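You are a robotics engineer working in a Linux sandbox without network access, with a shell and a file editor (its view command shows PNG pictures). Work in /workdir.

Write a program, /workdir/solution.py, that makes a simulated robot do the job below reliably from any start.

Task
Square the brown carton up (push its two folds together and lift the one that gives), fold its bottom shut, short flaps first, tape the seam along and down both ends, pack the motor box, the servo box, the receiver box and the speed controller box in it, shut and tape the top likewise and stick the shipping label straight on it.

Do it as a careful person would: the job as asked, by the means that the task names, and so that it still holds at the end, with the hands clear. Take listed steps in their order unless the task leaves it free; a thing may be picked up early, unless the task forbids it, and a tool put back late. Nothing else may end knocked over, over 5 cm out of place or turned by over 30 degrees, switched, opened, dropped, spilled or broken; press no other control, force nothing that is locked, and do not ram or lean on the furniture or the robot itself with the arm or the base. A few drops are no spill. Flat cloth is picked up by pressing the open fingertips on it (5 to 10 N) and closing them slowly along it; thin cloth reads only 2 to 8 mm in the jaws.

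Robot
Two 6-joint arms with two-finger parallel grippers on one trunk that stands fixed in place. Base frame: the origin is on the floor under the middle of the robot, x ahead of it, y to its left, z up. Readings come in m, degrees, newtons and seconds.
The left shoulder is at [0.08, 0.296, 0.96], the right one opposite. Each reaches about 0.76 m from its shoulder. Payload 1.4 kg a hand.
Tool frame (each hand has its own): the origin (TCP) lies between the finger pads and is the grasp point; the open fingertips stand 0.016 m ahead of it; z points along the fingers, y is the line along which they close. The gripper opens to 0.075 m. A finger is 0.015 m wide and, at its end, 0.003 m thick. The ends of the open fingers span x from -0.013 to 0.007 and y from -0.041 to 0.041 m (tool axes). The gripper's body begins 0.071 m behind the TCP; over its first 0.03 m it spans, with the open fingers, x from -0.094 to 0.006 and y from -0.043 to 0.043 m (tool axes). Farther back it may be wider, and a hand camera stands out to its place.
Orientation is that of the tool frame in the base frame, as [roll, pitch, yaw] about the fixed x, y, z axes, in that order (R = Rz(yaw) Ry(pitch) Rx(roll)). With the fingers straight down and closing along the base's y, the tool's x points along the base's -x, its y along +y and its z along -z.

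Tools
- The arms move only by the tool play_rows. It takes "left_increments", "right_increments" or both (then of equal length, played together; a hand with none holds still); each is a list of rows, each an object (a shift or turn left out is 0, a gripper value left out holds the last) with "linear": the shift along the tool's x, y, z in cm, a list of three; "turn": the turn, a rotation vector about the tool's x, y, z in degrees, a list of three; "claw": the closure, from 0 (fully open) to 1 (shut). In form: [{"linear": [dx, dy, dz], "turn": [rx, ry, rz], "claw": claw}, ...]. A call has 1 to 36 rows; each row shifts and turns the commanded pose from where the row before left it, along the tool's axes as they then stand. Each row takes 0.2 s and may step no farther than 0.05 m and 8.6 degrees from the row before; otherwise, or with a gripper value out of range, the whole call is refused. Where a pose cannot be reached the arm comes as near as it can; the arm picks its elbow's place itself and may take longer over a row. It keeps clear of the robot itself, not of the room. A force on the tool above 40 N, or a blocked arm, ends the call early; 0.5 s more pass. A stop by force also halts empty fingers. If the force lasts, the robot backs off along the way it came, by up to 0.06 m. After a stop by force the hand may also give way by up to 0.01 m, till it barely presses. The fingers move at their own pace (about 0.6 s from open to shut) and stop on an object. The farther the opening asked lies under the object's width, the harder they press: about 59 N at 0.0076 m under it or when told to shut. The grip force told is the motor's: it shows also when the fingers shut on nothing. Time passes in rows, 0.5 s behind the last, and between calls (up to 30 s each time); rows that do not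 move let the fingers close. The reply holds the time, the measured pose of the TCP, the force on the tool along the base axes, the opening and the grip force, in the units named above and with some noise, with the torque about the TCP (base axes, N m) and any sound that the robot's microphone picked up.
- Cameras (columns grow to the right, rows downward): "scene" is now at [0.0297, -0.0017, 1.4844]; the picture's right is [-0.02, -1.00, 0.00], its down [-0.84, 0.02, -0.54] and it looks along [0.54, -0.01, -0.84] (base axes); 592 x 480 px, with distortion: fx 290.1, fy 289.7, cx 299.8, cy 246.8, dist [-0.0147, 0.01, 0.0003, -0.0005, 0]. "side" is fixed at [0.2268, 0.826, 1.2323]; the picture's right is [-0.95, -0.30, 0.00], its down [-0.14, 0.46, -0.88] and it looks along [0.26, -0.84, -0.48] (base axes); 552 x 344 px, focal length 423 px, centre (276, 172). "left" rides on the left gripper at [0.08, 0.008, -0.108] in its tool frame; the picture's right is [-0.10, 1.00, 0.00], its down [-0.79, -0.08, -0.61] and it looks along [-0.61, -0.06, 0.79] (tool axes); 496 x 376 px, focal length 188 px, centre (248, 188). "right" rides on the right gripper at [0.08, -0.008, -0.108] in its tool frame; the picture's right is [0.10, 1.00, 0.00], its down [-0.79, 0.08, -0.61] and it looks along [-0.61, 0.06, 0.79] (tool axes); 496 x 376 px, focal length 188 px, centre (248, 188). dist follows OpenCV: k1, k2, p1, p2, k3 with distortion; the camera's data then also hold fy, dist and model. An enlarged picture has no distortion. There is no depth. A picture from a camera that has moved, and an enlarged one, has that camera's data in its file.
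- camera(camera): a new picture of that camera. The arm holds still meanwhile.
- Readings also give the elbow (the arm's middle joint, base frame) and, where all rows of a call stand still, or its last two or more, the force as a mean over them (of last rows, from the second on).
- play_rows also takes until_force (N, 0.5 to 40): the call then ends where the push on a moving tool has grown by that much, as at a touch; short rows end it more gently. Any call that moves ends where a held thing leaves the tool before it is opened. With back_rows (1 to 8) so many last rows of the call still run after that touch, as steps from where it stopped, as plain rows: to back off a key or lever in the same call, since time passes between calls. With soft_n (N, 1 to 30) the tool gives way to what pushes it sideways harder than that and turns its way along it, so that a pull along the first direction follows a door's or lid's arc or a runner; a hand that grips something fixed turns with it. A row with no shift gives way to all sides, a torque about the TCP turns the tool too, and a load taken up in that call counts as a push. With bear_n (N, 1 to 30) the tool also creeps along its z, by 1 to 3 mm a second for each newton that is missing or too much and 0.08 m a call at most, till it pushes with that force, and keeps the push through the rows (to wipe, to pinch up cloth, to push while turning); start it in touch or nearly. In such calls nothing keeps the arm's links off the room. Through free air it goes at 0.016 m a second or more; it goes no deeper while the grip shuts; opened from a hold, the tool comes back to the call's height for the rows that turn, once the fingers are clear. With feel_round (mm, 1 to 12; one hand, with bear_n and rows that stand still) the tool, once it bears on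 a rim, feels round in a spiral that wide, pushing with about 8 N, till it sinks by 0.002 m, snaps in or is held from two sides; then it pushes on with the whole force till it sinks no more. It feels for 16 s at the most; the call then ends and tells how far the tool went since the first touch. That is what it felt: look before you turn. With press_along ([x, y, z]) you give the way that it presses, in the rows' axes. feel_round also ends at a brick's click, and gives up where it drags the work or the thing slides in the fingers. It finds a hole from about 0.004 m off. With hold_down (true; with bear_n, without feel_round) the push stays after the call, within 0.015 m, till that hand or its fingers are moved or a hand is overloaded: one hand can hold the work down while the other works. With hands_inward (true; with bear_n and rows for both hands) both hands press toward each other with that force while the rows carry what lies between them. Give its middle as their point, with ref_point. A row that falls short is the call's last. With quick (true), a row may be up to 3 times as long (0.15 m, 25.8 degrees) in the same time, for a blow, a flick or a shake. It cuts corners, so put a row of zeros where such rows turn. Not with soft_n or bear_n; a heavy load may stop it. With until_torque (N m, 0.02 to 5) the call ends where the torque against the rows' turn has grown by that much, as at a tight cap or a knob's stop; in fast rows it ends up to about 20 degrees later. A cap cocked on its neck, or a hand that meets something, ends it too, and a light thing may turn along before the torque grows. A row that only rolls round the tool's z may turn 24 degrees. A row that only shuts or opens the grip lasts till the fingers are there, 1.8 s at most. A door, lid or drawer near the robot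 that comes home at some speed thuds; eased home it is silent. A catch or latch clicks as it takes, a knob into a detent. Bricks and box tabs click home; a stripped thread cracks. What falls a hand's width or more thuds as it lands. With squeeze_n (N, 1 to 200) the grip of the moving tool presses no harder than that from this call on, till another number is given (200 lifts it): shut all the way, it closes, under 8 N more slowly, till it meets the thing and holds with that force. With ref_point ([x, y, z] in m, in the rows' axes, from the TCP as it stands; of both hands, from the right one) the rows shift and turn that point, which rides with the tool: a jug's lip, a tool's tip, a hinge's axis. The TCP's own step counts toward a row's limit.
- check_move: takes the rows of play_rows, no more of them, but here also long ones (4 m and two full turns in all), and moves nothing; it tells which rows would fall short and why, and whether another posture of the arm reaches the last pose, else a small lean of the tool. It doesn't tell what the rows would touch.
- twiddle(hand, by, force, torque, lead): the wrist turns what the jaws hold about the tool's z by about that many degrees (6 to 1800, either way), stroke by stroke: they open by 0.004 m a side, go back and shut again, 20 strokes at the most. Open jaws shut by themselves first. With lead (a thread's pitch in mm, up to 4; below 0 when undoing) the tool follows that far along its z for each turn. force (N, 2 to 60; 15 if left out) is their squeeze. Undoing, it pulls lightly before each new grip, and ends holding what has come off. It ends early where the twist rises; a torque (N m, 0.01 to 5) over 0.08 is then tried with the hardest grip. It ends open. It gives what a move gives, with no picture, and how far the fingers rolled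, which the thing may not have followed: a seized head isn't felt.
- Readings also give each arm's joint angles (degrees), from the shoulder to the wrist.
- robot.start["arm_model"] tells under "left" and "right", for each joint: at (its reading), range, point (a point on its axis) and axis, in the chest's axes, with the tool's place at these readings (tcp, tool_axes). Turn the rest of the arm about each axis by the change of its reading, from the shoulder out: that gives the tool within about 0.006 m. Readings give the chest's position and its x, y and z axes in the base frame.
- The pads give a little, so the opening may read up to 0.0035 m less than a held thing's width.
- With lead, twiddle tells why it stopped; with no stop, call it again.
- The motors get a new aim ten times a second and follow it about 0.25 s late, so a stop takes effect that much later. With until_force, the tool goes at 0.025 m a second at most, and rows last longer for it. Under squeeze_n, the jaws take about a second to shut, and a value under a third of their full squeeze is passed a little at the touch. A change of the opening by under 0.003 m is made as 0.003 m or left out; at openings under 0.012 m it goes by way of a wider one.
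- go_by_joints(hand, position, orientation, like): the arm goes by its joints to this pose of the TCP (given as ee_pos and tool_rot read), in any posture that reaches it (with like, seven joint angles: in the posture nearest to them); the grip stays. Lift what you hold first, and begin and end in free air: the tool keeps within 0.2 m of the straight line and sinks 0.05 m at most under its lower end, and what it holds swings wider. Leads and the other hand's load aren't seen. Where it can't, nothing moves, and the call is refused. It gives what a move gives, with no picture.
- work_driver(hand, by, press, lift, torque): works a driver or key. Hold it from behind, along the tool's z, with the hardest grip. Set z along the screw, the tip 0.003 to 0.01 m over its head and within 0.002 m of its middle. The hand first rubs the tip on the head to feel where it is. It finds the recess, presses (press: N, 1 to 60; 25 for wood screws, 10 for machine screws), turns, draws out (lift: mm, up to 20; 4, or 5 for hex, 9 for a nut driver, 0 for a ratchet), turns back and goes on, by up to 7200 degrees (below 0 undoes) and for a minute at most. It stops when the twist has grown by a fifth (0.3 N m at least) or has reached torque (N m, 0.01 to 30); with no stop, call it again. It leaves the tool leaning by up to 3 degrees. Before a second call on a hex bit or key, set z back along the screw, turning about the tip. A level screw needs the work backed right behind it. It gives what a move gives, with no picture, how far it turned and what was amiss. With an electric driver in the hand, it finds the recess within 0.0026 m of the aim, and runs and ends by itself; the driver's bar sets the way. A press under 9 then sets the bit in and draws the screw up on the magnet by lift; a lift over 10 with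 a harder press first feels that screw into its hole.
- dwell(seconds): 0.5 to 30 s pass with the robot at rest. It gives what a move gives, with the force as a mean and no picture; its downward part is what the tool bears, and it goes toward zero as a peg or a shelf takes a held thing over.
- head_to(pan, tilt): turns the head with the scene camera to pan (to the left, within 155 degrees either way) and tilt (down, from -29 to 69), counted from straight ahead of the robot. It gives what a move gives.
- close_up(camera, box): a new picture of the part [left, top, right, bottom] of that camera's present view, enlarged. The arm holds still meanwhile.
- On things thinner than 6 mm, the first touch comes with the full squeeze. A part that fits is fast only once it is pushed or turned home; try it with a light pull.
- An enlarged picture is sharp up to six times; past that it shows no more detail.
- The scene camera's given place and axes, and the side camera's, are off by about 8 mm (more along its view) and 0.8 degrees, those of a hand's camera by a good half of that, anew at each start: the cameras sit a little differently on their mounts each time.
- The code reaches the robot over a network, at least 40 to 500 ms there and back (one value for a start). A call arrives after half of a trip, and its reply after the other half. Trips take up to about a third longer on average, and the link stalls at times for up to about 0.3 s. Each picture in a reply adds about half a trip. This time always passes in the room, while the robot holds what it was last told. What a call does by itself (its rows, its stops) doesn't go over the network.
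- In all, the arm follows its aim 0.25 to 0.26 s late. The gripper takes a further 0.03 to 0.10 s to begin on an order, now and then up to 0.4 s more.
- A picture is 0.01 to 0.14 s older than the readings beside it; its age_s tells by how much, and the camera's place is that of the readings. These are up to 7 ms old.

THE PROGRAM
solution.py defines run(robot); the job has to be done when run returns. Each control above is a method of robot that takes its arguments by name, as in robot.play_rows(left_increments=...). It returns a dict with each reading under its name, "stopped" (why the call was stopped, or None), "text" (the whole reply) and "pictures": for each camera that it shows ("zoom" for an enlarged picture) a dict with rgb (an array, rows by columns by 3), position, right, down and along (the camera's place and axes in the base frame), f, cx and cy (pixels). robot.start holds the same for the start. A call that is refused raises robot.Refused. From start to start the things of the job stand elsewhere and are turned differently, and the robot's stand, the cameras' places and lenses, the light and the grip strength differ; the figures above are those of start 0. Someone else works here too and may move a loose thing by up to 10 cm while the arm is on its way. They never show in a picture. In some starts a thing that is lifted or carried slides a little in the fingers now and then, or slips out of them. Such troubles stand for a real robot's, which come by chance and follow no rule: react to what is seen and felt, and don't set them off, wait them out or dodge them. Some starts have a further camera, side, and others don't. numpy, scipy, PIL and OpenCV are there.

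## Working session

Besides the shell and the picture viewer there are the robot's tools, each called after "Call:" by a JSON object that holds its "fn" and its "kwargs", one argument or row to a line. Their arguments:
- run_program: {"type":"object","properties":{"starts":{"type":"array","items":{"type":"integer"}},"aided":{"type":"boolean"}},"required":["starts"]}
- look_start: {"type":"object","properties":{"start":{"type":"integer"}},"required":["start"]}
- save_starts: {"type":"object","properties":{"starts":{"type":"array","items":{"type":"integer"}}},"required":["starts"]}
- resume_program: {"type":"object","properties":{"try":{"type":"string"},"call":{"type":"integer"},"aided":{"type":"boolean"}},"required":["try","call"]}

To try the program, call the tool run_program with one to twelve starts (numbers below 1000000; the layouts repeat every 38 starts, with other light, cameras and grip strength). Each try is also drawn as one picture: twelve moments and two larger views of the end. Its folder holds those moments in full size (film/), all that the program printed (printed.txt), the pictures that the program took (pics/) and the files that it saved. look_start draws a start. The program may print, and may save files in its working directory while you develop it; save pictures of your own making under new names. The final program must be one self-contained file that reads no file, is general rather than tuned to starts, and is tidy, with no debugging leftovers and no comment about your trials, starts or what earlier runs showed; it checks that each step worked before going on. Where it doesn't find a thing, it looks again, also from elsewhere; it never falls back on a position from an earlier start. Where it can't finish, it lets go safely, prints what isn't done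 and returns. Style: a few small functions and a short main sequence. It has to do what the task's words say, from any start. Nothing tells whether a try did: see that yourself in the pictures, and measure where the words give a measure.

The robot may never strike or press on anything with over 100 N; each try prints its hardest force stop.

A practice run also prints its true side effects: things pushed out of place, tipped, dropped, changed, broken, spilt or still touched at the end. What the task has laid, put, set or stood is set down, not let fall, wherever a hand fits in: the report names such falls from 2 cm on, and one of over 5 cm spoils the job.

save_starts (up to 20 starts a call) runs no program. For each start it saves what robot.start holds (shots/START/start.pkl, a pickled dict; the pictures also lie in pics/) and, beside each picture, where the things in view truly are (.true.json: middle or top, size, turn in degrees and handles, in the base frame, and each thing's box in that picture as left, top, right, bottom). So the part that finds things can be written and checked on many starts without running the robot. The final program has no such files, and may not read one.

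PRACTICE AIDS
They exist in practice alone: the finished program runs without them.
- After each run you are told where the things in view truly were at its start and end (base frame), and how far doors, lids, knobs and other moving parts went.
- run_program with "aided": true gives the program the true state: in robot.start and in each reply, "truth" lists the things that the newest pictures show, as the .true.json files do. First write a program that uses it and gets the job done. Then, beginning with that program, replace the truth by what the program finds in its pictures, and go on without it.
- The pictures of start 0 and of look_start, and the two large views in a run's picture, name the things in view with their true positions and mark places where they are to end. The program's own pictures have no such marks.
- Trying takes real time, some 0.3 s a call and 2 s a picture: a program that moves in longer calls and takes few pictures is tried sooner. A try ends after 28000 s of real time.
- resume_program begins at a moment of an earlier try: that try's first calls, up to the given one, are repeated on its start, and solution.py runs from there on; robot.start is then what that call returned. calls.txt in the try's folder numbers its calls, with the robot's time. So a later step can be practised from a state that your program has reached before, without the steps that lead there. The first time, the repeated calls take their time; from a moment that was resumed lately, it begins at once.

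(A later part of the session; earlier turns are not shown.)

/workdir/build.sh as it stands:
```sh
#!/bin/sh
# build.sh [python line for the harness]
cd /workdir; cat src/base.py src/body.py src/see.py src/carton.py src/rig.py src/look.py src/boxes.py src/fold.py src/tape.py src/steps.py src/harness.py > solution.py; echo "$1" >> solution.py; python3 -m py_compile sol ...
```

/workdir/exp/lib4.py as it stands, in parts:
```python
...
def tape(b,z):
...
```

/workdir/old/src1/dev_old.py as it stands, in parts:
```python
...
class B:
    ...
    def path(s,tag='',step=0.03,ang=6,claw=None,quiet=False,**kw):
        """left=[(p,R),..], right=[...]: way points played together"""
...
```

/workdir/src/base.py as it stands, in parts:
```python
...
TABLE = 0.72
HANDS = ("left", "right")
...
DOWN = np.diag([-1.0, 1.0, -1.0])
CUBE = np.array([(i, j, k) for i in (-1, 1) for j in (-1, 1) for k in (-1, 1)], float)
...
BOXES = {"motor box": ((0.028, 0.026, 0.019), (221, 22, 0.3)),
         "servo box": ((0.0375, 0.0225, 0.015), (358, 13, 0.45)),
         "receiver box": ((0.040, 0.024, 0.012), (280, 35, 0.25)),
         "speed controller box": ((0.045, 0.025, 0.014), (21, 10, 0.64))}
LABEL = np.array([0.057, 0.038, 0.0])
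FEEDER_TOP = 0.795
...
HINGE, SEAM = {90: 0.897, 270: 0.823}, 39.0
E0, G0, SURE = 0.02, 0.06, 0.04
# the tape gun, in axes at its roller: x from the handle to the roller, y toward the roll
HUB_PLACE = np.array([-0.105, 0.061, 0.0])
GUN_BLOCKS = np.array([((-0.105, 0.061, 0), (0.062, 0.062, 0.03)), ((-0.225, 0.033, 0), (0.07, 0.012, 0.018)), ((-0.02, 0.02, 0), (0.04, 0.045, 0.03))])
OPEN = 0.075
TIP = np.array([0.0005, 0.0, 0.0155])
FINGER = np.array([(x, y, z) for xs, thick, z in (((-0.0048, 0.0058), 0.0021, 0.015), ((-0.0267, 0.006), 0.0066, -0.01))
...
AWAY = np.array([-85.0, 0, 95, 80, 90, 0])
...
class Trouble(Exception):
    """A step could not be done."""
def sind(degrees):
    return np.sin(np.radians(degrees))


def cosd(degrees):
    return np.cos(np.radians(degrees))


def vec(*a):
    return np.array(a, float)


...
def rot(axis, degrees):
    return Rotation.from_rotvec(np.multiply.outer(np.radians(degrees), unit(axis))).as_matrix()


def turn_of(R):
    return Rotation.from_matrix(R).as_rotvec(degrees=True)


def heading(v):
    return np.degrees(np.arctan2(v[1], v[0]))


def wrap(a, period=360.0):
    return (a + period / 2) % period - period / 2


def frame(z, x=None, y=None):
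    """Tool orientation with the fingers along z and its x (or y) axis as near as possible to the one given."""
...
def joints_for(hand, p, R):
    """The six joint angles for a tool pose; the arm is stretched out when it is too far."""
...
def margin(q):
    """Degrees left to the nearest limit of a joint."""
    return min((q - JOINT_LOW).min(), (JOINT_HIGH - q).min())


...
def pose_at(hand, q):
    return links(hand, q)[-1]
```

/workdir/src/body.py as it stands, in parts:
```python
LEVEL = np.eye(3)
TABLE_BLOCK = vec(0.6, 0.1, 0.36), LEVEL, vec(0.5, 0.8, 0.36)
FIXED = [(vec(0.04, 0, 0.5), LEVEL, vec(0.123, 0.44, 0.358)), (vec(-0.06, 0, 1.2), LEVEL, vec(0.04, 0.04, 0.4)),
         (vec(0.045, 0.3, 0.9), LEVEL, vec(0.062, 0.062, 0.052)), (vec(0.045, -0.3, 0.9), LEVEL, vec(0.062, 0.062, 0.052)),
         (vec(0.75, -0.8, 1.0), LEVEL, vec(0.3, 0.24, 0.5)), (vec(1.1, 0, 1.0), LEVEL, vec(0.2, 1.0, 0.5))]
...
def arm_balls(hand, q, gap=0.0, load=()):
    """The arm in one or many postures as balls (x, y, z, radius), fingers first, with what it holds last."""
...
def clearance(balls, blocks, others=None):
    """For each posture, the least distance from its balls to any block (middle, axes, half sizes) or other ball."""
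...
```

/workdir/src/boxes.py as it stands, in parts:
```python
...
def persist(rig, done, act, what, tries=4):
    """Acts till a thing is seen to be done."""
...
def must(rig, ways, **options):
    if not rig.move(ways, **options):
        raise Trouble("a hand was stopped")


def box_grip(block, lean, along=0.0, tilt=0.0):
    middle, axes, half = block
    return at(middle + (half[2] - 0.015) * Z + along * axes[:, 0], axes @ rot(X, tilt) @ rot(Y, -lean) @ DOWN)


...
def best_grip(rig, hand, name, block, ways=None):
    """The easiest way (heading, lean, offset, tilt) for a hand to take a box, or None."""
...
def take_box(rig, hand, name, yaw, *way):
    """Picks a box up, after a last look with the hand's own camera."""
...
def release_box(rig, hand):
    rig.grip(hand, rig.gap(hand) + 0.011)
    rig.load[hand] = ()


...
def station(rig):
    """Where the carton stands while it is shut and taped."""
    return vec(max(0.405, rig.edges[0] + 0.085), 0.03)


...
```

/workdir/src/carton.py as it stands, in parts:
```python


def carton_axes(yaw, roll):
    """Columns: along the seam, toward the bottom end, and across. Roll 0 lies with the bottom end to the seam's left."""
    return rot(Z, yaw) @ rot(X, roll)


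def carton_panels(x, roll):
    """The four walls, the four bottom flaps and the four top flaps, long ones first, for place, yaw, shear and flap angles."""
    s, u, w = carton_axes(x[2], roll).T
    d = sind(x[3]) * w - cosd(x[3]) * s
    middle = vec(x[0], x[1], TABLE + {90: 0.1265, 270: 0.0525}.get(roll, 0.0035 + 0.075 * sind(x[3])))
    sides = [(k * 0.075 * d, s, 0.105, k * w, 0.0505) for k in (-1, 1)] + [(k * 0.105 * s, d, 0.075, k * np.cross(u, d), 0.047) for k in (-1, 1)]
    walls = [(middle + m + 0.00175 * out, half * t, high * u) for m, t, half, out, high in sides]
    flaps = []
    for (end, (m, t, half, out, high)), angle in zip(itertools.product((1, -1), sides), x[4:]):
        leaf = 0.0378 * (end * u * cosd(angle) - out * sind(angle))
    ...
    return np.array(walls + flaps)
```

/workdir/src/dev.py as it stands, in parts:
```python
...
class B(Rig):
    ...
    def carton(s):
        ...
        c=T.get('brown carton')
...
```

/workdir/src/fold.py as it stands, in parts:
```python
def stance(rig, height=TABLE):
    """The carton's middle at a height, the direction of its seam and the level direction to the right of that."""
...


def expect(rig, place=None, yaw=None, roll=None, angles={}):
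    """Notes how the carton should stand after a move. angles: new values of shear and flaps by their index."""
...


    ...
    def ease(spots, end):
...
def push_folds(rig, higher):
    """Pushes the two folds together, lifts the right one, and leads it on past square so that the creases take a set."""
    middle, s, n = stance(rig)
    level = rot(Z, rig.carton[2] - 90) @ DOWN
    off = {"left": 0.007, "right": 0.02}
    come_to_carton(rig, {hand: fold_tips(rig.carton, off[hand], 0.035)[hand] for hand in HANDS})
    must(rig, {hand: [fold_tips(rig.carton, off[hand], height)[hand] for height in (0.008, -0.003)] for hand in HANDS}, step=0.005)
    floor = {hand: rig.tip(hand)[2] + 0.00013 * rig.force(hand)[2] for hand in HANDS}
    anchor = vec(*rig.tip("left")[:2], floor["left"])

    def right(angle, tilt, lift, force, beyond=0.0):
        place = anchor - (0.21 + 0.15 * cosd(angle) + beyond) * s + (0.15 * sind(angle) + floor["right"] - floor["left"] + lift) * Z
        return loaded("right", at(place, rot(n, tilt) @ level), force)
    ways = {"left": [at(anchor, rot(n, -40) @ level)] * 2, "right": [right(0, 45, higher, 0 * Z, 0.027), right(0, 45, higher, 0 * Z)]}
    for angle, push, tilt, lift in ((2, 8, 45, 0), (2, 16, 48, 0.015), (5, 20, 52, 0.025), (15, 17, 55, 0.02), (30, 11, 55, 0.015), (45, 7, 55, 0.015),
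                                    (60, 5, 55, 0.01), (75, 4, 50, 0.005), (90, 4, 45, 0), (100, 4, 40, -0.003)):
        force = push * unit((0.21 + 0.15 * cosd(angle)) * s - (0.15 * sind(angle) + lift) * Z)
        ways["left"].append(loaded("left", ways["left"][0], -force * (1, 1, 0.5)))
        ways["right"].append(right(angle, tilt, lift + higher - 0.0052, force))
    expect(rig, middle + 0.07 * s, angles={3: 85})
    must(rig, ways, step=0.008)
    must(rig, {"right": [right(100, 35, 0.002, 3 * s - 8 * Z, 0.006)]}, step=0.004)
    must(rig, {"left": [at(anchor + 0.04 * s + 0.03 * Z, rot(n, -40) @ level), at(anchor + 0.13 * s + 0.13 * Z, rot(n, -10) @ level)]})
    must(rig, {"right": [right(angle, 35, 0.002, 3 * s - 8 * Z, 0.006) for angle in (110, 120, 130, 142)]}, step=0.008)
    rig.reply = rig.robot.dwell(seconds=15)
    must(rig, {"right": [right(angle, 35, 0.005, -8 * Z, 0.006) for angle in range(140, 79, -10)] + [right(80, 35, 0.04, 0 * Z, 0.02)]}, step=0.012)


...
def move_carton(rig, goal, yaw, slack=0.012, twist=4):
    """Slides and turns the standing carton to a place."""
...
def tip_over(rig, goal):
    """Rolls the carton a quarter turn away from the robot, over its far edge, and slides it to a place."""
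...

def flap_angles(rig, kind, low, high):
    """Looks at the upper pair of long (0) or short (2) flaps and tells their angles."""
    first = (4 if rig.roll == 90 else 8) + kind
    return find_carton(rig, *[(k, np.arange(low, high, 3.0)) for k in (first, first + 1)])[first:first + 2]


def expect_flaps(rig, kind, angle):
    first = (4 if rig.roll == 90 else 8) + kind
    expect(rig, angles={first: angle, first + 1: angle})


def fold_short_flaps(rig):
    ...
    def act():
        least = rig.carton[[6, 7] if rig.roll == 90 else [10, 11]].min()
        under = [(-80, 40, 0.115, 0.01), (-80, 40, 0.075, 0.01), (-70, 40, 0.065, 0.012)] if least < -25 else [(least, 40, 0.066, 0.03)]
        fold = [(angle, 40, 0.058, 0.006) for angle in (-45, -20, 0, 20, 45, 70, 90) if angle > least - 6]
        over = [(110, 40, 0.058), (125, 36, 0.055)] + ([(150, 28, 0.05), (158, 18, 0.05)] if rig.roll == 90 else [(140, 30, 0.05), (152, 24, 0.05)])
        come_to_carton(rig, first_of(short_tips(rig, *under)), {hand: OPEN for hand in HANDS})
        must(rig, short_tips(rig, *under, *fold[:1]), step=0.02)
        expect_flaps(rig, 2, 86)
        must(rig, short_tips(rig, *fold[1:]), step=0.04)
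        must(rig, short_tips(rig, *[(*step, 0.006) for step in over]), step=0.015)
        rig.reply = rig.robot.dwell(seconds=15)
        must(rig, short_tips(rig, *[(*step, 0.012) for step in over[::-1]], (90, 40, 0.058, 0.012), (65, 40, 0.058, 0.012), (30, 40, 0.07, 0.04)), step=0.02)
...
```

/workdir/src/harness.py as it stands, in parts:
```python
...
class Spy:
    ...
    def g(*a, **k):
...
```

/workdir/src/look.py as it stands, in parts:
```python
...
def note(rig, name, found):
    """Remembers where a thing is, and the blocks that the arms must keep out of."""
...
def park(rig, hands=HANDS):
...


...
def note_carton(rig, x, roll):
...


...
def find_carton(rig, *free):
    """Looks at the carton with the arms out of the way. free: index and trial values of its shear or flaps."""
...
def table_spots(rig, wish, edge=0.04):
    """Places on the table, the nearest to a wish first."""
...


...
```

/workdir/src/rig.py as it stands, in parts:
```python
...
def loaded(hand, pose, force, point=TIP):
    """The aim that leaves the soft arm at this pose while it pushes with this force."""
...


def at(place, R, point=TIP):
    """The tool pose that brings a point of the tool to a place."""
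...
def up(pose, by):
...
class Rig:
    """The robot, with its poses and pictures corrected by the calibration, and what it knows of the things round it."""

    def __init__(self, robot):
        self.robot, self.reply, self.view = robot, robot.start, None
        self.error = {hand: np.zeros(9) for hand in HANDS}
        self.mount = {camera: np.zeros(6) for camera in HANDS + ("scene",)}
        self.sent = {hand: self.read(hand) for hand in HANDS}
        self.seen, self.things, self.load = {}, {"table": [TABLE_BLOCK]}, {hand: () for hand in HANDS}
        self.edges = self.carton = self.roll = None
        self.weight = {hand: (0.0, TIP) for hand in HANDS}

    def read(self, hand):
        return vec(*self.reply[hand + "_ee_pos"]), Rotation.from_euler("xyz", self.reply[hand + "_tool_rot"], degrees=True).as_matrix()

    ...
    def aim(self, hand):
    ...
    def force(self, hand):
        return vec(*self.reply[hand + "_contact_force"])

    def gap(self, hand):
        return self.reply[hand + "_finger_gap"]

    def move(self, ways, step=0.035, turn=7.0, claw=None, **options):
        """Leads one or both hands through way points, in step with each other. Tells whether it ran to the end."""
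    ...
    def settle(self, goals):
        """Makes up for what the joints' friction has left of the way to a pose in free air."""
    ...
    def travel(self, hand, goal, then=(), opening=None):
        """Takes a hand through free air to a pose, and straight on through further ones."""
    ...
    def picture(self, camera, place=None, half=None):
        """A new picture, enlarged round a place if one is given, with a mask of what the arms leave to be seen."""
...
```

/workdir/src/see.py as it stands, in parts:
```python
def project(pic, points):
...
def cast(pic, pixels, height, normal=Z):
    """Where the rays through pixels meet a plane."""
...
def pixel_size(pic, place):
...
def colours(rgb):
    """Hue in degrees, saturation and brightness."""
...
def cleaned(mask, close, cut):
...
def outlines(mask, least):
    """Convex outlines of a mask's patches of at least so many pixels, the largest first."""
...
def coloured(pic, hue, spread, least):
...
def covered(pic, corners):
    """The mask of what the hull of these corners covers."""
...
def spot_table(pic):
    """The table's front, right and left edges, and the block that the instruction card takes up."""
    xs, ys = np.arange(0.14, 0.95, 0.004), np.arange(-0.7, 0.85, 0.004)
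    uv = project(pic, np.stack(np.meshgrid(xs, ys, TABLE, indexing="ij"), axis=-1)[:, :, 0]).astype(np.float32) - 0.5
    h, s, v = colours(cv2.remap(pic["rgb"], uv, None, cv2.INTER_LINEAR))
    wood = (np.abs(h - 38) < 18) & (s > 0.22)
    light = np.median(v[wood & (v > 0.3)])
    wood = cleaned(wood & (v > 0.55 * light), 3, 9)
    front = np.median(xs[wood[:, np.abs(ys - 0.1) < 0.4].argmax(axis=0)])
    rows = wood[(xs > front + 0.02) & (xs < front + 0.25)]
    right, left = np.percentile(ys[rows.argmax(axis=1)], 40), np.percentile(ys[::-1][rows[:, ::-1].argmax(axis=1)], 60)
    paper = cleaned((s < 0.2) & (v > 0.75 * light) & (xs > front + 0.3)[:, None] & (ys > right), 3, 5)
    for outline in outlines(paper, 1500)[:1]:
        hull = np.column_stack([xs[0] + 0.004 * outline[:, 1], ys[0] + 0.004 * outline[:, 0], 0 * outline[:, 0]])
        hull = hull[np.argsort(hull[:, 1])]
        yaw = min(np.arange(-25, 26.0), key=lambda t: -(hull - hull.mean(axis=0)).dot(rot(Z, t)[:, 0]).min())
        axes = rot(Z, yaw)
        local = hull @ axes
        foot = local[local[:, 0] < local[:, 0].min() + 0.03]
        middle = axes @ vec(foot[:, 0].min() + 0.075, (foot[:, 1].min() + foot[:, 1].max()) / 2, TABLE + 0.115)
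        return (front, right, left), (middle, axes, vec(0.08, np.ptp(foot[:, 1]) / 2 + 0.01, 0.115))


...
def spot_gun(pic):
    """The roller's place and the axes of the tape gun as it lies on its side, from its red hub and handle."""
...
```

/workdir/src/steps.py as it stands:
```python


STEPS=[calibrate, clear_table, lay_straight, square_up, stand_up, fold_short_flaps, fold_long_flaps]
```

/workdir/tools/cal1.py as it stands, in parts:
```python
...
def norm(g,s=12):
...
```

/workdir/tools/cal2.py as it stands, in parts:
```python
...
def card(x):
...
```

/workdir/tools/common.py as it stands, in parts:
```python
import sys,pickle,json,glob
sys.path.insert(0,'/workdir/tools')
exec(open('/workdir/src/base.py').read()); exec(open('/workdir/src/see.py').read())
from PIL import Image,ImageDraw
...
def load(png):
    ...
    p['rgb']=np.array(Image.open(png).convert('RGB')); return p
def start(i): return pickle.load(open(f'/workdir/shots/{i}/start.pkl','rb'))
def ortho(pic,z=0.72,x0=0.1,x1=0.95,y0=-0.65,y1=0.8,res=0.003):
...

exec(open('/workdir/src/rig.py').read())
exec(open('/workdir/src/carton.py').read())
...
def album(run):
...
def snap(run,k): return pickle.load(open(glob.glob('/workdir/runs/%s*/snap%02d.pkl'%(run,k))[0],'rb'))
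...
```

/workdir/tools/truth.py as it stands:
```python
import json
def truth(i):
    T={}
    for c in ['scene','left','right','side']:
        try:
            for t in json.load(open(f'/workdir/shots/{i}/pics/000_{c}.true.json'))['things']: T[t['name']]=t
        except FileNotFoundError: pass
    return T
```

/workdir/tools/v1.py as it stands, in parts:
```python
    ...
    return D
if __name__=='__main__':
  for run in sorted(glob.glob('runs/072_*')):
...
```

```bash
cd /workdir && cat > src/tape.py <<'E'


def gun_grip(gun, turned=True):
    """The hand's pose on the gun's handle. It tapes with the turned grip, which has the hand's camera toward the roll."""
    roller, axes = gun
    return roller + axes @ vec(-0.21, 0.033, -0.004), axes @ (rot(Y, -10) @ rot(Z, 180) if turned else LEVEL) @ DOWN


def in_hand(points, turned=True):
    """Points of the gun in the axes of the hand that holds it."""
    p, R = gun_grip((np.zeros(3), LEVEL), turned)
    return (points - p) @ R


def handle_share(rig, gun):
    """How much of the place where the gun's handle should be is red, to the left hand's camera."""
    middle, half = GUN_BLOCKS[1]
    pic = rig.picture("left")
    handle = covered(pic, project(pic, gun[0] + (middle + CUBE * half * (0.9, 0.7, 0.7)) @ gun[1].T))
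    return (coloured(pic, 0, 16, 0.35) & handle).sum() / max(handle.sum(), 1)


def take_gun(rig, turned):
    park(rig, ["left"])
    gun = find(rig, "tape gun")
    pose = gun_grip(gun, turned)
    rig.travel("left", up(pose, 0.07), opening=0.06)
    if handle_share(rig, gun) < 0.75:
        raise Trouble("the tape gun has been moved")
    must(rig, {"left": [up(pose, 0.04)]})
    rig.settle({"left": up(pose, 0.04)})
    must(rig, {"left": [up(rig.aim("left"), -0.04)]}, step=0.015)
    rig.grip("left", 0)
    del rig.things["tape gun"]
    rig.load["left"] = np.column_stack([in_hand(GUN_BALLS[:, :3], turned), GUN_BALLS[:, 3]])
    if abs(rig.gap("left") - 0.022) > 0.006:
        raise Trouble("the tape gun is not in the fingers")
    rig.weight["left"] = 4.0, in_hand(vec(-0.125, 0.04, 0), turned)
    rig.sent["left"] = rig.read("left")
    must(rig, {"left": [up(pose, 0.1)]}, step=0.02)


def put_gun(rig, gun, turned):
    pose = gun_grip(gun, turned)
    rig.travel("left", up(pose, 0.08))
    must(rig, {"left": [up(pose, 0.01), pose]}, step=0.015)
    rig.weight["left"] = 0.0, TIP
    rig.move({"left": [pose]})
    rig.grip("left", 0.06)
    rig.load["left"] = ()
    note(rig, "tape gun", gun)
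    rig.move({"left": [up(pose, 0.08)]})


def gun_rests(rig):
    """Places for the gun at which the hand can take it either way round, the handiest first."""
    front, _, left = rig.edges
    others = rig.things["feeder"] + rig.things["card"] + [(vec(*station(rig), TABLE), LEVEL, vec(0.3, 0.22, 0.1))]
    others += [block for name in BOXES for block in rig.things.get(name, ())]
    for spot, turn in itertools.product(table_spots(rig, vec(0.36, 0.42), 0.05), (0, -10, 10)):
        axes = rot(Z, heading(spot - vec(0.06, 0.3, 0)) + 85 + turn)
        gun = spot + 0.029 * Z - axes @ vec(-0.21, 0.033, 0), axes
        hub = gun[0] + axes @ HUB_PLACE
        if hub[0] > front + 0.065 and hub[1] < left - 0.09 and clearance(np.column_stack([gun[0] + GUN_BALLS[:, :3] @ axes.T, GUN_BALLS[:, 3]]), others) > 0.015:
            poses = [up(gun_grip(gun, turned), height) for turned in (False, True) for height in (0.02, 0.1)]
            if rig.ease("left", poses, 0.06, ["tape gun", "right", "table"]) > 0.02:
                yield gun


def move_gun(rig, goal, slack):
    def there():
        park(rig)
        roller, axes = find(rig, "tape gun")
        return np.linalg.norm(roller - goal[0] + (axes - goal[1]) @ HUB_PLACE) < slack and np.linalg.norm(turn_of(axes.T @ goal[1])) < 10

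    def act():
        turned = rig.ease("left", [gun_grip(rig.seen["tape gun"], False)], 0.06, ["tape gun", "table"]) < 0.002
        take_gun(rig, turned)
        put_gun(rig, goal, turned)
    persist(rig, there, act, "the tape gun does not come to its place")


def ready_gun(rig):
    """Lays the gun across, so that the hand can take it in the turned grip."""
    park(rig)
    rig.home = find(rig, "tape gun")
    rig.rest = next(gun_rests(rig), None)
    if rig.rest is None:
        raise Trouble("there is no room to turn the tape gun")
    move_gun(rig, rig.rest, 0.03)


def return_gun(rig):
    move_gun(rig, rig.home, 0.02)


def hold_flaps(rig):
    """Presses both long flaps down near the far end, under the right hand's open fingers."""
    top, s, _ = stance(rig, HINGE[rig.roll] + 0.007)
    lean = rot(Z, -125) @ s

    def pose(height, force=0.0):
        return loaded("right", at(top + 0.055 * s + height * Z, frame(-Z * cosd(62) - lean * sind(62), x=lean)), -force * Z)
    rig.travel("right", pose(0.085), opening=OPEN)
    expect_flaps(rig, 0, 90)
    must(rig, {"right": [pose(0.055), pose(0.025, 5), pose(0, 15)]}, step=0.02)


def roller_at(rig, along, height, tilt, ahead=0.0, down=0.0, side=0.0):
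    """The left hand's aim for the gun's roller at a place by the seam, pushing ahead and down."""
    top, s, n = stance(rig, HINGE[rig.roll] + 0.002)
    nose = -Z * cosd(tilt) - s * sind(tilt)
    gun = top + along * s + height * Z + side * n, np.column_stack([nose, np.cross(nose, n), -n])
    return loaded("left", gun_grip(gun), ahead * s - down * Z, in_hand(np.zeros(3)))


def roll_tape(rig, legs, side):
    """Leads the roller along legs of way points, steering it back onto the seam after each."""
    for leg in legs:
        must(rig, {"left": [roller_at(rig, *point, side=side) for point in leg]}, step=0.009, turn=5)
        (p, R), (top, _, n) = rig.pose("left"), stance(rig)
        side -= 0.7 * (p + R @ in_hand(np.zeros(3)) - top) @ n
    return side


def clamp(rig, back, height, ahead=0.0, down=0.0):
    """The right hand's aim with one finger on the taped seam and the other behind the near end wall."""
    top, s, n = stance(rig, HINGE[rig.roll] + 0.002)
    R = frame(s * sind(30) - Z * cosd(30), x=n)
    point = TIP + 0.039 * np.sign(R[:, 1] @ s) * Y
    return loaded("right", at(top - (0.0464 + back) * s + height * Z, R, point), ahead * s - down * Z, point)


def run_tape(rig):
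    """Lays one strip up the near end, along the seam and down the far end, and cuts it there."""
    take_gun(rig, True)
    x, share = fit_carton(rig, 0.11, 10, [(k, np.arange(30, 91, 3.0)) for k in upper_flaps(rig, 0)])
    if share > SURE:
        note_carton(rig, x, rig.roll)
    hold_flaps(rig)
    rig.travel("left", roller_at(rig, -0.15, -0.02, -8))
    side = roll_tape(rig, [[(-0.14, -0.04, -8)], [(-0.116, -0.04, -8, 6)], [(-0.116, -0.002, -8, 6)],
                           [(-0.118, 0, -8), (-0.118, 0.022, -8), (-0.095, 0.022, -6), (-0.095, 0.012, -6, 0, 8)], [(-0.05, 0.012, -2, 0, 8)]], 0.0)
    p, R = rig.pose("right")
    must(rig, {"right": [(p + 0.03 * Z, R), (p + 0.04 * Z + 0.12 * stance(rig)[2], R)]})
    side = roll_tape(rig, [[(0.0, 0.012, 8, 0, 8)], [(0.06, 0.012, 25, 0, 8)]], side)
    x, share = fit_carton(rig, 0.03, 8)
    if share > SURE:
        note_carton(rig, x, rig.roll)
    rig.travel("right", clamp(rig, 0.02, 0.03))
    must(rig, {"right": [clamp(rig, 0.01, 0.005), clamp(rig, 0, 0, 0, 10)]}, step=0.01)
    side = roll_tape(rig, [[(0.1, 0.012, 35, 0, 8)], [(0.1, 0.016, 38), (0.135, 0.016, 50), (0.135, -0.008, 60)]], side)
    must(rig, {"right": [clamp(rig, 0, 0, 4, 10)]})
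    roll_tape(rig, [[(0.118, -0.008, 60, -6)], [(0.118, -0.06, 60, -6)], [(0.118, -0.06, 45, -6)], [(0.118, -0.06, 35, -6)],
                    [(0.13, -0.06, 35), (0.16, -0.06, 35)]], side)
    must(rig, {"right": [clamp(rig, 0, 0, 0, 5), clamp(rig, 0.01, 0.03), clamp(rig, 0.03, 0.06)]})
    park(rig, ["right"])
    put_gun(rig, rig.rest, True)


def tape_seam(rig):
    persist(rig, lambda: flap_angles(rig, 0, 30, 100).min() > 83, lambda: run_tape(rig), "the tape does not hold", 3)


def turn_upright(rig):
    for goal in (station(rig) + (0.02, 0), packing_place(rig)):
        tip_over(rig, goal)
        find_carton(rig)
    move_carton(rig, packing_place(rig), 90)


def packing_place(rig):
    return vec(max(0.38, rig.edges[0] + 0.065), 0.0)


def slot_grip(name):
    """The lean and the offset with which a box is held for its place in the carton."""
    _, where, along = SLOTS[name]
    return 6 + 150 * (where + along), along, 0


def slot_way(rig, name, shift=0.0):
    """The right hand's poses from over the carton down to a box's place in it."""
    floor, s, n = stance(rig, TABLE + 0.0075)
    (lane, where, _), (lean, along, _), half = SLOTS[name], slot_grip(name), rig.seen[name][2]
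    poses = []
    for height, out, extra in ((0.19, 1, 18 - lean), (0.12, 1, (18 - lean) / 4), (0.075, 1, 0), (0.048, 0.15, 0), (0.004, 0, 0)):
        axes = rot(Z, rig.carton[2]) @ rot(X, -9 if lane > 0 else 7 * (1 - out)) @ rot(Y, -extra)
        middle = floor + (half[2] + height) * Z + (lane + out * (0.008 - 0.75 * lane)) * n + (where + shift - out * (where + along - 0.015) * (out == 1 or where > 0)) * s
        poses.append(box_grip((middle, axes, half), lean, along))
    return poses


def in_carton(rig, name):
    """Whether the right hand's camera sees a box of this colour in the carton."""
    floor, s, n = stance(rig, TABLE + 0.02)
    rig.travel("right", slot_way(rig, name)[0])
    pic = rig.picture("right", floor, 0.16)
    inside = covered(pic, project(pic, floor + CUBE * (0.103, 0.073, 0.015) @ np.array([s, n, Z])))
    return (coloured(pic, *BOXES[name][1]) & inside).sum() * pixel_size(pic, floor) ** 2 > 0.0006


def pack_box(rig, name):
    def grip(block):
        return best_grip(rig, "right", name, block, [slot_grip(name)])
    flap_angles(rig, 2, -90, 30)
    for _ in range(2):
        if not grip(find(rig, name)):
            shift_box(rig, name, [("right", vec(0.36, -0.34), grip)])
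            park(rig)
    if not grip(rig.seen[name]):
        raise Trouble("the %s cannot be taken" % name)
    take_box(rig, "right", name, *grip(rig.seen[name]))
    way = slot_way(rig, name)
    rig.travel("right", way[0])
    must(rig, {"right": way[1:-1]}, step=0.015)
    for shift in (0, -0.008, 0.008):
        over, place = slot_way(rig, name, shift)[-2:]
        rig.move({"right": [over]})
        rig.move({"right": [place]}, step=0.01, until_force=14)
        if rig.pose("right")[0][2] < place[0][2] + 0.008:
            break
    release_box(rig, "right")
    rig.move({"right": way[-2::-1]}, step=0.025)


def pack(rig):
    for name in SLOTS:
        persist(rig, lambda: in_carton(rig, name), lambda: pack_box(rig, name), "the %s does not get into the carton" % name)
E
python3 - <<'E'
s=open('/workdir/src/base.py').read()
s=s.replace('''OPEN = 0.075
''','''GUN_BALLS = np.array([(0, 0, z, 0.014) for z in (-0.015, 0, 0.015)] + [(-0.04, 0.02, 0, 0.029)] + [(x, 0.033, 0, 0.02) for x in (-0.18, -0.22, -0.25, -0.28)]
                     + [(-0.105 + 0.035 * np.cos(t), 0.061 + 0.035 * np.sin(t), 0, 0.029) for t in np.arange(0, 6.2, 0.785)])
OPEN = 0.075
''')
s=s.replace('''LABEL = np''','''# where each box goes in the carton (across and along), and how far from its middle it is held
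SLOTS = {"speed controller box": (-0.031, 0.052, -0.016), "servo box": (0.031, 0.06, -0.017),
         "receiver box": (-0.031, -0.049, 0.027), "motor box": (0.031, -0.021, 0.011)}
LABEL = np''')
open('/workdir/src/base.py','w').write(s)
s=open('/workdir/src/fold.py').read()
s=s.replace('''def flap_angles(rig, kind, low, high):
    """Looks at the upper pair of long (0) or short (2) flaps and tells their angles."""
    first = (4 if rig.roll == 90 else 8) + kind
    return find_carton(rig, *[(k, np.arange(low, high, 3.0)) for k in (first, first + 1)])[first:first + 2]


def expect_flaps(rig, kind, angle):
    first = (4 if rig.roll == 90 else 8) + kind
    expect(rig, angles={first: angle, first + 1: angle})
''','''def upper_flaps(rig, kind):
    """The indices of the upper pair of long (0) or short (2) flaps among the carton's values."""
    return [(4 if rig.roll == 90 else 8) + kind + k for k in (0, 1)]


def flap_angles(rig, kind, low, high):
    return find_carton(rig, *[(k, np.arange(low, high, 3.0)) for k in upper_flaps(rig, kind)])[upper_flaps(rig, kind)]


def expect_flaps(rig, kind, angle):
    expect(rig, angles=dict.fromkeys(upper_flaps(rig, kind), angle))
''').replace("rig.carton[[6, 7] if rig.roll == 90 else [10, 11]].min()","rig.carton[upper_flaps(rig, 2)].min()")
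open('/workdir/src/fold.py','w').write(s)
s=open('/workdir/src/rig.py').read()
s=s.replace("self.edges = self.carton = self.roll = None","self.edges = self.carton = self.roll = self.home = self.rest = None")
open('/workdir/src/rig.py','w').write(s)
E
echo "

STEPS=[calibrate, clear_table, lay_straight, square_up, stand_up, fold_short_flaps, ready_gun, fold_long_flaps, tape_seam, turn_upright, spread_short_flaps, pack, fold_short_flaps, fold_long_flaps, tape_seam, return_gun]" > src/steps.py
cat > tools/dry.py <<'E'
import sys,time,traceback,glob,pickle,os
sys.path.insert(0,'/workdir/tools')
from truth import truth
exec(''.join(open('/workdir/src/%s.py'%n).read() for n in 'base body see carton rig look boxes fold tape label steps'.split() if os.path.exists('/workdir/src/%s.py'%n)))
np.set_printoptions(precision=3,suppress=True,linewidth=200,legacy='1.25')
class Fake:
    Refused=RuntimeError
    def __init__(s):
        s.P={h:pose_at(h,AWAY) for h in HANDS}; s.g={h:OPEN for h in HANDS}; s.width=0; s.calls=0; s.worst={}; s.start=s.reply()
    def reply(s):
        r=dict(stopped=None,text='',clock=0)
        for h in HANDS: r.update({h+'_ee_pos':s.P[h][0],h+'_tool_rot':Rotation.from_matrix(s.P[h][1]).as_euler('xyz',degrees=True),h+'_contact_force':[0,0,0],h+'_finger_gap':s.g[h]})
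        return r
    def dwell(s,**k): return s.reply()
    def low(s,key,v):
        if v<s.worst.get(key,(9,))[0]: s.worst[key]=(v,[f.name for f in traceback.extract_stack() if f.filename=='<string>' and f.name not in ('<lambda>','must','move','persist','act','<module>')][-2:])
    def play_rows(s,left_increments=None,right_increments=None,**k):
        s.calls+=1; rig=s.rig; Q={}; n=len(left_increments or right_increments)
        for h,rows in (('left',left_increments),('right',right_increments)):
            Q[h]=[]
            for r in rows or [None]*n:
                if r:
                    p,R=s.P[h]; s.P[h]=p+R@vec(*r['linear'])/100,R@Rotation.from_rotvec(r['turn'],degrees=True).as_matrix()
                    if 'claw' in r: s.g[h]=max(OPEN*(1-r['claw']),s.width if h==s.hand else 0) if s.width else OPEN*(1-r['claw'])
                Q[h].append(joints_for(h,*s.P[h]))
        s.width=0; B={h:arm_balls(h,np.array(Q[h]),s.g[h],rig.load[h]) for h in HANDS}
        for h,rows in (('left',left_increments),('right',right_increments)):
            if rows:
                s.low('joint'+h[0],margin(np.array(Q[h]))/1000)
                s.low('fixed',clearance(B[h],FIXED).min())
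                for name,parts in rig.things.items():
                    if name not in ('table','carton',s.target): s.low(name,clearance(B[h],parts).min())
                nl=len(rig.load[h]); s.low('table',clearance(B[h][:,14:B[h].shape[1]-nl],[TABLE_BLOCK]).min())
        s.low('arms',min(clearance(B['left'][i],[],B['right'][i]) for i in range(n)))
        return s.reply()
def world(i):
    T=truth(i); robot=Fake(); rig=robot.rig=Rig(robot); robot.target=None
    pic=pickle.load(open(f'/workdir/shots/{i}/start.pkl','rb'))['pictures']['scene']; E=pickle.load(open('/workdir/v/lay.pkl','rb'))[i]
    rig.edges=E['edges']; rig.things['card']=[E['card']]
    for n in BOXES: note(rig,n,(vec(*E[n][0]),rot(Z,E[n][1]),vec(*BOXES[n][0])))
    note(rig,'label',(vec(*E['label'][0]),rot(Z,wrap(E['label'][1]+90,180))))
    G=rot(Z,E['gun'][1]); note(rig,'tape gun',(vec(*E['gun'][0])+G@vec(0.1415,-0.0505,0),G))
    c,y=E['carton']; note_carton(rig,np.r_[(vec(*c)+0.075*rot(Z,y)@X)[:2],y+180,2,np.zeros(8)],0)
    return rig
Rig.picture=lambda rig,*a: rig
def find(rig,name,pictures=None): return note(rig,name,rig.seen[name])
def fit_carton(rig,*a): return rig.carton,1
def spot_box(rig,name,floor): rig.robot.target=name; return rig.seen[name]
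def handle_share(rig,gun): rig.robot.target='tape gun'; return 1
_grip=Rig.grip
def grip(rig,hand,opening,**k):
    t=rig.robot.target
    if opening==0 and t: rig.robot.hand=hand; rig.robot.width={'tape gun':0.022,'label':0.0001}.get(t) or 2*rig.seen[t][2][1]
    return _grip(rig,hand,opening,**k)
Rig.grip=grip
def in_carton(rig,name): rig.travel('right',slot_way(rig,name)[0]); return name not in rig.things
_shift=shift_box
def shift_box(rig,name,w):
    a=rig.seen[name][0]; r=_shift(rig,name,w); LOG.append(name[:3]+('%s>%s'%((a[:2]*100).round().astype(int),(r[0][:2]*100).round().astype(int)) if r else '!')); return r
if os.path.exists('/workdir/tools/dry_extra.py'): exec(open('/workdir/tools/dry_extra.py').read())
def go(i,last=99):
    global LOG
    LOG=[]; rig=world(i); t0=time.time(); out=[]
    for step in STEPS[1:last]:
        rig.robot.worst={}
        try: step(rig)
        except Exception as e:
            out.append('FAIL %s %r %s'%(step.__name__,e,[f.name for f in traceback.extract_tb(e.__traceback__)][-3:])); break
        finally: out+=['%s:%s %d(%s)'%(step.__name__[:9],k[:6],round(v*1000),'/'.join(w)) for k,(v,w) in rig.robot.worst.items() if v<LIM]
    print(i,'calls',rig.robot.calls,'cpu %d'%(time.time()-t0),*(LOG if VERB else [len(LOG)]),*out,flush=True); return rig
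LIM=float(os.environ.get('LIM',0.001)); VERB=int(os.environ.get('V',0))
if __name__=='__main__':
    import multiprocessing as mp
    def f(i): go(i,int(os.environ.get('LAST',99)))
    with mp.Pool(2) as P: P.map(f,[int(a) for a in sys.argv[1:]] or range(38),1)
E
cat > tools/mklay.py <<'E'
exec(open('/workdir/tools/common.py').read())
L={}
for i in range(38):
    T=truth(i); pic=start(i)['pictures']['scene']; d={}
    for k,n in [(n,n) for n in BOXES]+[('label','shipping label'),('gun','red tape gun'),('carton','brown carton')]:
        if n in T: d[k]=(T[n]['centre'],T[n]['yaw'])
        else: print(i,'missing',n)
    r=spot_table(dict(pic,shown=np.ones(pic['rgb'].shape[:2],np.uint8)))
    d['edges'],d['card']=r; L[i]=d; print(i,np.round(r[0],2),r[1][0].round(2),r[1][2][1].round(2),end=' | ')
pickle.dump(L,open('/workdir/v/lay.pkl','wb')); print(sorted(T))
E
python3 tools/mklay.py
```

```text
0 missing red tape gun
0 [ 0.24 -0.44  0.79] [0.78 0.15 0.83] 0.19 | 1 [ 0.34 -0.48  0.67] [0.87 0.03 0.83] 0.22 | 2 missing red tape gun
2 missing brown carton
2 [ 0.25 -0.59  0.58] [0.62 0.58 0.84] 0.01 | 3 missing red tape gun
3 [ 0.26 -0.52  0.64] [0.63 0.69 0.84] 0.02 | 4 missing red tape gun
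4 [ 0.27 -0.44  0.56] [0.64 0.7  0.84] 0.02 | 5 missing red tape gun
5 [ 0.19 -0.47  0.6 ] [0.56 0.69 0.84] 0.01 | 6 missing red tape gun
6 missing brown carton
6 [ 0.21 -0.5   0.48] [0.59 0.63 0.84] 0.02 | 7 [ 0.25 -0.58  0.62] [0.76 0.07 0.84] 0.22 | 8 missing red tape gun
8 [ 0.27 -0.53  0.48] [0.7  0.47 0.84] 0.18 | 9 missing red tape gun
9 missing brown carton
9 [ 0.25 -0.48  0.64] [0.62 0.64 0.84] 0.01 | 10 missing brown carton
10 [ 0.25 -0.52  0.68] [0.77 0.05 0.84] 0.22 | 11 missing red tape gun
11 [ 0.24 -0.47  0.59] [0.61 0.72 0.84] 0.02 | 12 missing red tape gun
12 [ 0.3  -0.37  0.75] [0.82 0.19 0.84] 0.22 | 13 [ 0.23 -0.51  0.66] [0.7  0.08 0.84] 0.14 | 14 [ 0.25 -0.42  0.75] [0.77 0.15 0.84] 0.22 | 15 missing red tape gun
15 [ 0.25 -0.48  0.53] [0.62 0.66 0.84] 0.02 | 16 missing red tape gun
16 [ 0.27 -0.38  0.6 ] [0.64 0.81 0.84] 0.02 | 17 [ 0.27 -0.56  0.72] [ 0.78 -0.06  0.83] 0.22 | 18 missing red tape gun
18 missing brown carton
18 [ 0.21 -0.53  0.54] [0.61 0.68 0.84] 0.02 | 19 missing red tape gun
19 [ 0.31 -0.51  0.53] [0.67 0.61 0.84] 0.04 | 20 missing red tape gun
20 [ 0.26 -0.53  0.66] [0.63 0.68 0.84] 0.02 | 21 missing red tape gun
21 [ 0.26 -0.43  0.78] [0.77 0.22 0.84] 0.14 | 22 missing brown carton
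22 [ 0.3  -0.54  0.64] [ 0.81 -0.01  0.84] 0.19 | 23 missing red tape gun
23 [ 0.26 -0.42  0.79] [0.74 0.01 0.83] 0.22 | 24 missing red tape gun
24 missing brown carton
24 [ 0.28 -0.43  0.75] [0.76 0.06 0.84] 0.22 | 25 missing red tape gun
25 [ 0.26 -0.43  0.77] [0.63 0.78 0.84] 0.01 | 26 missing brown carton
26 [ 0.3  -0.5   0.67] [0.81 0.06 0.84] 0.22 | 27 missing red tape gun
27 [ 0.3  -0.44  0.61] [0.66 0.72 0.84] 0.04 | 28 missing red tape gun
28 missing brown carton
28 [ 0.26 -0.51  0.61] [0.75 0.13 0.83] 0.14 | 29 missing red tape gun
29 [ 0.31 -0.42  0.7 ] [0.82 0.15 0.84] 0.22 | 30 missing red tape gun
30 [ 0.31 -0.49  0.58] [ 0.74 -0.    0.83] 0.22 | 31 missing red tape gun
31 [ 0.33 -0.46  0.77] [0.81 0.08 0.83] 0.22 | 32 missing brown carton
32 [ 0.35 -0.52  0.69] [0.89 0.1  0.84] 0.18 | 33 missing red tape gun
33 [ 0.35 -0.44  0.78] [0.71 0.84 0.84] 0.04 | 34 missing red tape gun
34 [ 0.26 -0.4   0.73] [0.76 0.1  0.84] 0.22 | 35 missing red tape gun
35 [ 0.31 -0.42  0.78] [0.84 0.15 0.84] 0.22 | 36 missing red tape gun
36 [ 0.29 -0.51  0.61] [0.66 0.61 0.84] 0.26 | 37 missing red tape gun
37 missing brown carton
37 [ 0.22 -0.52  0.46] [0.6  0.44 0.84] 0.14 | ['brown carton back bottom flap', 'brown carton back top flap', 'brown carton back wall', 'brown carton front bottom flap', 'brown carton front top flap', 'brown carton inside', 'brown carton left bottom flap', 'brown carton left top flap', 'brown carton left wall', 'brown carton right bottom flap', 'brown carton right wall', 'motor box', 'receiver box', 'servo box', 'shipping label', 'speed controller box']
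```

```bash
cd /workdir && cat > tools/mklay.py <<'E'
exec(open('/workdir/tools/common.py').read())
L={}
for i in range(38):
    T=truth(i); pics={k:dict(p,shown=np.ones(p['rgb'].shape[:2],np.uint8)) for k,p in start(i)['pictures'].items()}; d={}
    for k,n in [(n,n) for n in BOXES]+[('label','shipping label'),('gun','red tape gun'),('carton','brown carton')]:
        if n in T: d[k]=(T[n]['centre'],T[n]['yaw'])
    if 'carton' not in d:
        I=T['brown carton inside']; d['carton']=(vec(*I['top'][:2],0.722)+0.045*rot(Z,I['yaw'])@Y,I['yaw'])
    lab=vec(*d['label'][0])
    if 'gun' not in d:
        for c in ('scene','side','left'):
            g=c in pics and spot_gun(pics[c])
            if g: d['gun']=(g[0]-g[1]@vec(0.1415,-0.0505,0),heading(g[1][:,0])); break
        else: d['gun']=(vec(lab[0]-0.07,lab[1]+0.18,0.749),8); print(i,'gun guessed')
    (f,r,l),card=spot_table(pics['scene']); l=max(l,d['gun'][0][1]+0.16)
    if card[2][1]<0.2 or card[0][1]>0.3: card=(vec(f+0.51,lab[1]-0.31,0.835),LEVEL,vec(0.08,0.22,0.115))
    d['edges'],d['card']=(f,r,l),card; L[i]=d
pickle.dump(L,open('/workdir/v/lay.pkl','wb'))
E
python3 tools/mklay.py; time V=1 python3 tools/dry.py 15 0
```

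```text
6 gun guessed
8 gun guessed
15 gun guessed
28 gun guessed
31 gun guessed
37 gun guessed
once more, since the left hand cannot reach [0.51 0.58 0.82]
once more, since the left hand cannot reach [0.51 0.58 0.82]
once more, since the left hand cannot reach [0.51 0.58 0.82]
once more, since the left hand cannot reach [0.51 0.58 0.82]
0 calls 53 cpu 1 mot[41  3]>[ 34 -36] ser[ 43 -14]>[ 41 -40] FAIL ready_gun Trouble('the tape gun does not come to its place') ['ready_gun', 'move_gun', 'persist']
15 calls 283 cpu 8 rec[ 43 -22]>[ 36 -34] spe[ 54 -13]>[ 33 -41] tape_seam:card -17(run_tape/roll_tape)
real	0m9.126s
user	0m10.951s
sys	0m0.069s
```

```bash
cd /workdir && python3 - <<'E'
exec(open('/workdir/tools/common.py').read())
L=pickle.load(open('v/lay.pkl','rb')); print(L[0]['gun'],L[0]['label'])
for run in ('077_start15','077_start0','077_start22','077_start29'):
    A,_=album(run); pic=[a['pic'] for a in A if a['camera']=='scene'][-1]; S=snap(run,1)['rig']
    h,s,v=colours(pic['rgb']); m=cleaned((s<0.2)&(v>0.7),5,7)
    for o in outlines(m,3000):
        c=cast(pic,o.mean(0),0.8)[0]
        if 0.6<c[0]<1 and abs(c[1])<0.3:
            q=cv2.approxPolyDP(np.float32(o),6,True)[:,0]
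            if len(q)==4:
                q=q[np.argsort(q[:,1])]; top=q[:2][np.argsort(q[:2,0])]; bot=q[2:][np.argsort(q[2:,0])]
                B=cast(pic,bot,0.72); w=np.linalg.norm(B[0]-B[1])
                z=min(np.arange(0.75,1.05,0.002),key=lambda z:abs(np.linalg.norm(np.subtract(*cast(pic,top,z)))-w)); Tp=cast(pic,top,z)
                print(run,B.round(3).tolist(),w.round(3),Tp.round(3).tolist(),np.round(S['edges'],2),S['things']['card'][0][0],S['seen']['tape gun'][0])
E
```

```text
(array([0.5764, 0.6104, 0.749 ]), 7.725259808529099) ([0.557, 0.403, 0.795], -95.0)
077_start0 [[0.684, 0.373, 0.72], [0.712, -0.047, 0.72]] 0.421 [[0.82, 0.388, 0.966], [0.866, -0.031, 0.966]] [ 0.24 -0.44  0.78] [0.7547 0.1706 0.835 ] [0.7086 0.5586 0.749 ]
077_start22 [[0.737, 0.179, 0.72], [0.696, -0.237, 0.72]] 0.418 [[0.9, 0.163, 0.962], [0.864, -0.253, 0.962]] [ 0.28 -0.53  0.66] [ 0.786  -0.0351  0.835 ] [0.6924 0.4347 0.749 ]
077_start29 [[0.736, 0.348, 0.72], [0.746, -0.065, 0.72]] 0.413 [[0.871, 0.349, 0.962], [0.907, -0.062, 0.962]] [ 0.29 -0.42  0.8 ] [0.809 0.148 0.835] [0.6372 0.5484 0.749 ]
```

```bash
cd /workdir && python3 - <<'E'
s=open('src/see.py').read()
s=s.replace('''        return (front, right, left), (middle, axes, vec(0.08, np.ptp(foot[:, 1]) / 2 + 0.01, 0.115))''','''        return (front, right, left), (middle, axes @ rot(Y, 31), vec(0.012, np.ptp(foot[:, 1]) / 2 + 0.01, 0.15))''').replace("(foot[:, 1].min() + foot[:, 1].max()) / 2, TABLE + 0.115)","(foot[:, 1].min() + foot[:, 1].max()) / 2, TABLE + 0.12)").replace("and the block that the instruction card takes up","and the block that the leaning instruction card takes up")
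open('src/see.py','w').write(s)
s=open('tools/mklay.py').read()
s=s.replace("card=(vec(f+0.51,lab[1]-0.31,0.835),LEVEL,vec(0.08,0.22,0.115))","card=(vec(f+0.51,lab[1]-0.31,0.84),rot(Y,31),vec(0.012,0.22,0.15))")
open('tools/mklay.py','w').write(s)
s=open('src/tape.py').read()
a=s.index('def gun_grip'); b=s.index('def handle_share')
s=s[:a]+'''def gun_grip(gun, grip=TAPING):
    """The hand's pose on the gun's handle, in a grip given as its turn against the gun."""
    roller, axes = gun
    return roller + axes @ vec(-0.21, 0.033, -0.004), axes @ grip @ DOWN


def in_hand(points, grip=TAPING):
    """Points of the gun in the axes of the hand that holds it."""
    p, R = gun_grip((np.zeros(3), LEVEL), grip)
    return (points - p) @ R


def gun_ease(rig, guns, grip):
    return rig.ease("left", [up(gun_grip(gun, grip), height) for gun in guns for height in (0.01, 0.1)], 0.06, ["tape gun", "right", "table"])


def moving_grip(rig, *guns):
    """The grip with the most room at all these places of the gun."""
    return max([rot(Y, -lean) for lean in range(0, 41, 5)] + [TAPING], key=lambda grip: min(gun_ease(rig, guns, grip), 0.02))


'''+s[b:]
s=s.replace("def take_gun(rig, turned):","def take_gun(rig, grip):").replace("def put_gun(rig, gun, turned):","def put_gun(rig, gun, grip):").replace("gun_grip(gun, turned)\n","gun_grip(gun, grip)\n").replace("GUN_BALLS[:, :3], turned)","GUN_BALLS[:, :3], grip)").replace("vec(-0.125, 0.04, 0), turned)","vec(-0.125, 0.04, 0), grip)")
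s=s.replace('''            poses = [up(gun_grip(gun, turned), height) for turned in (False, True) for height in (0.02, 0.1)]
            if rig.ease("left", poses, 0.06, ["tape gun", "right", "table"]) > 0.02:
''','''            if gun_ease(rig, [gun], TAPING) > 0.02 and gun_ease(rig, [gun, rig.home], moving_grip(rig, gun, rig.home)) > 0.004:
''')
s=s.replace('''        turned = rig.ease("left", [gun_grip(rig.seen["tape gun"], False)], 0.06, ["tape gun", "table"]) < 0.002
        take_gun(rig, turned)
        put_gun(rig, goal, turned)''','''        grip = moving_grip(rig, rig.seen["tape gun"], goal)
        take_gun(rig, grip)
        put_gun(rig, goal, grip)''')
s=s.replace("take_gun(rig, True)","take_gun(rig, TAPING)").replace("put_gun(rig, rig.rest, True)","put_gun(rig, rig.rest, TAPING)")
s='''

# the grip for taping, with the hand's camera toward the roll
TAPING = rot(Y, -10) @ rot(Z, 180)
'''+s
open('src/tape.py','w').write(s)
E
python3 tools/mklay.py >/dev/null; time python3 tools/dry.py 2>&1 | grep -v "once more" | sort -n | cut -c1-260
```

```text
0 calls 308 cpu 9 4
1 calls 11 cpu 1 9 FAIL clear_table Trouble('there is no room for the carton') ['go', 'clear_table', 'persist']
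2 calls 283 cpu 8 2 square_up:feeder -17(square_up/push_folds)
3 calls 278 cpu 8 2
4 calls 305 cpu 10 4 pack:motor  -1(pack_box/take_box)
5 calls 296 cpu 9 3
6 calls 294 cpu 9 3
7 calls 283 cpu 9 2 lay_strai:feeder -5(lay_straight/drag_flat) square_up:feeder -23(square_up/push_folds)
8 calls 317 cpu 10 5
9 calls 329 cpu 10 6
10 calls 284 cpu 8 2
11 calls 295 cpu 9 3
12 calls 296 cpu 11 3
13 calls 305 cpu 9 4
14 calls 285 cpu 9 2 square_up:motor  0(square_up/push_folds)
15 calls 283 cpu 9 2
16 calls 306 cpu 9 4 pack:motor  -1(pack_box/take_box)
17 calls 272 cpu 8 1
18 calls 294 cpu 8 3 square_up:feeder -1(square_up/push_folds)
19 calls 285 cpu 10 2
20 calls 306 cpu 9 4
21 calls 295 cpu 11 3 pack:motor  -1(pack_box/take_box)
22 calls 273 cpu 9 1
23 calls 309 cpu 8 4
24 calls 308 cpu 11 4
25 calls 317 cpu 9 5
26 calls 274 cpu 10 1
27 calls 295 cpu 10 3
28 calls 305 cpu 8 4 square_up:motor  -1(square_up/push_folds)
29 calls 330 cpu 11 6
30 calls 287 cpu 10 2
31 calls 308 cpu 9 4
32 calls 0 cpu 1 9 FAIL clear_table Trouble('there is no room for the carton') ['go', 'clear_table', 'persist']
33 calls 292 cpu 11 3
34 calls 296 cpu 8 3 square_up:motor  -1(square_up/push_folds)
35 calls 298 cpu 10 3
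36 calls 296 cpu 10 3
37 calls 294 cpu 8 3 square_up:feeder 0(square_up/push_folds)
real	2m59.982s
user	5m51.938s
sys	0m0.371s
```

```bash
cd /workdir && python3 - <<'E'
s=open('src/fold.py').read()
s=s.replace('''    must(rig, {"left": [at(anchor + 0.04 * s + 0.03 * Z, rot(n, -40) @ level), at(anchor + 0.13 * s + 0.13 * Z, rot(n, -10) @ level)]})
''','''    must(rig, {"left": [at(anchor + 0.02 * s + 0.03 * Z, rot(n, -40) @ level), at(anchor + 0.06 * s + 0.1 * Z, rot(n, -30) @ level)]})
    park(rig, ["left"])
''')
open('src/fold.py','w').write(s)
E
./build.sh "LAST=6"
```

```text
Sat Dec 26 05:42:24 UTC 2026
```

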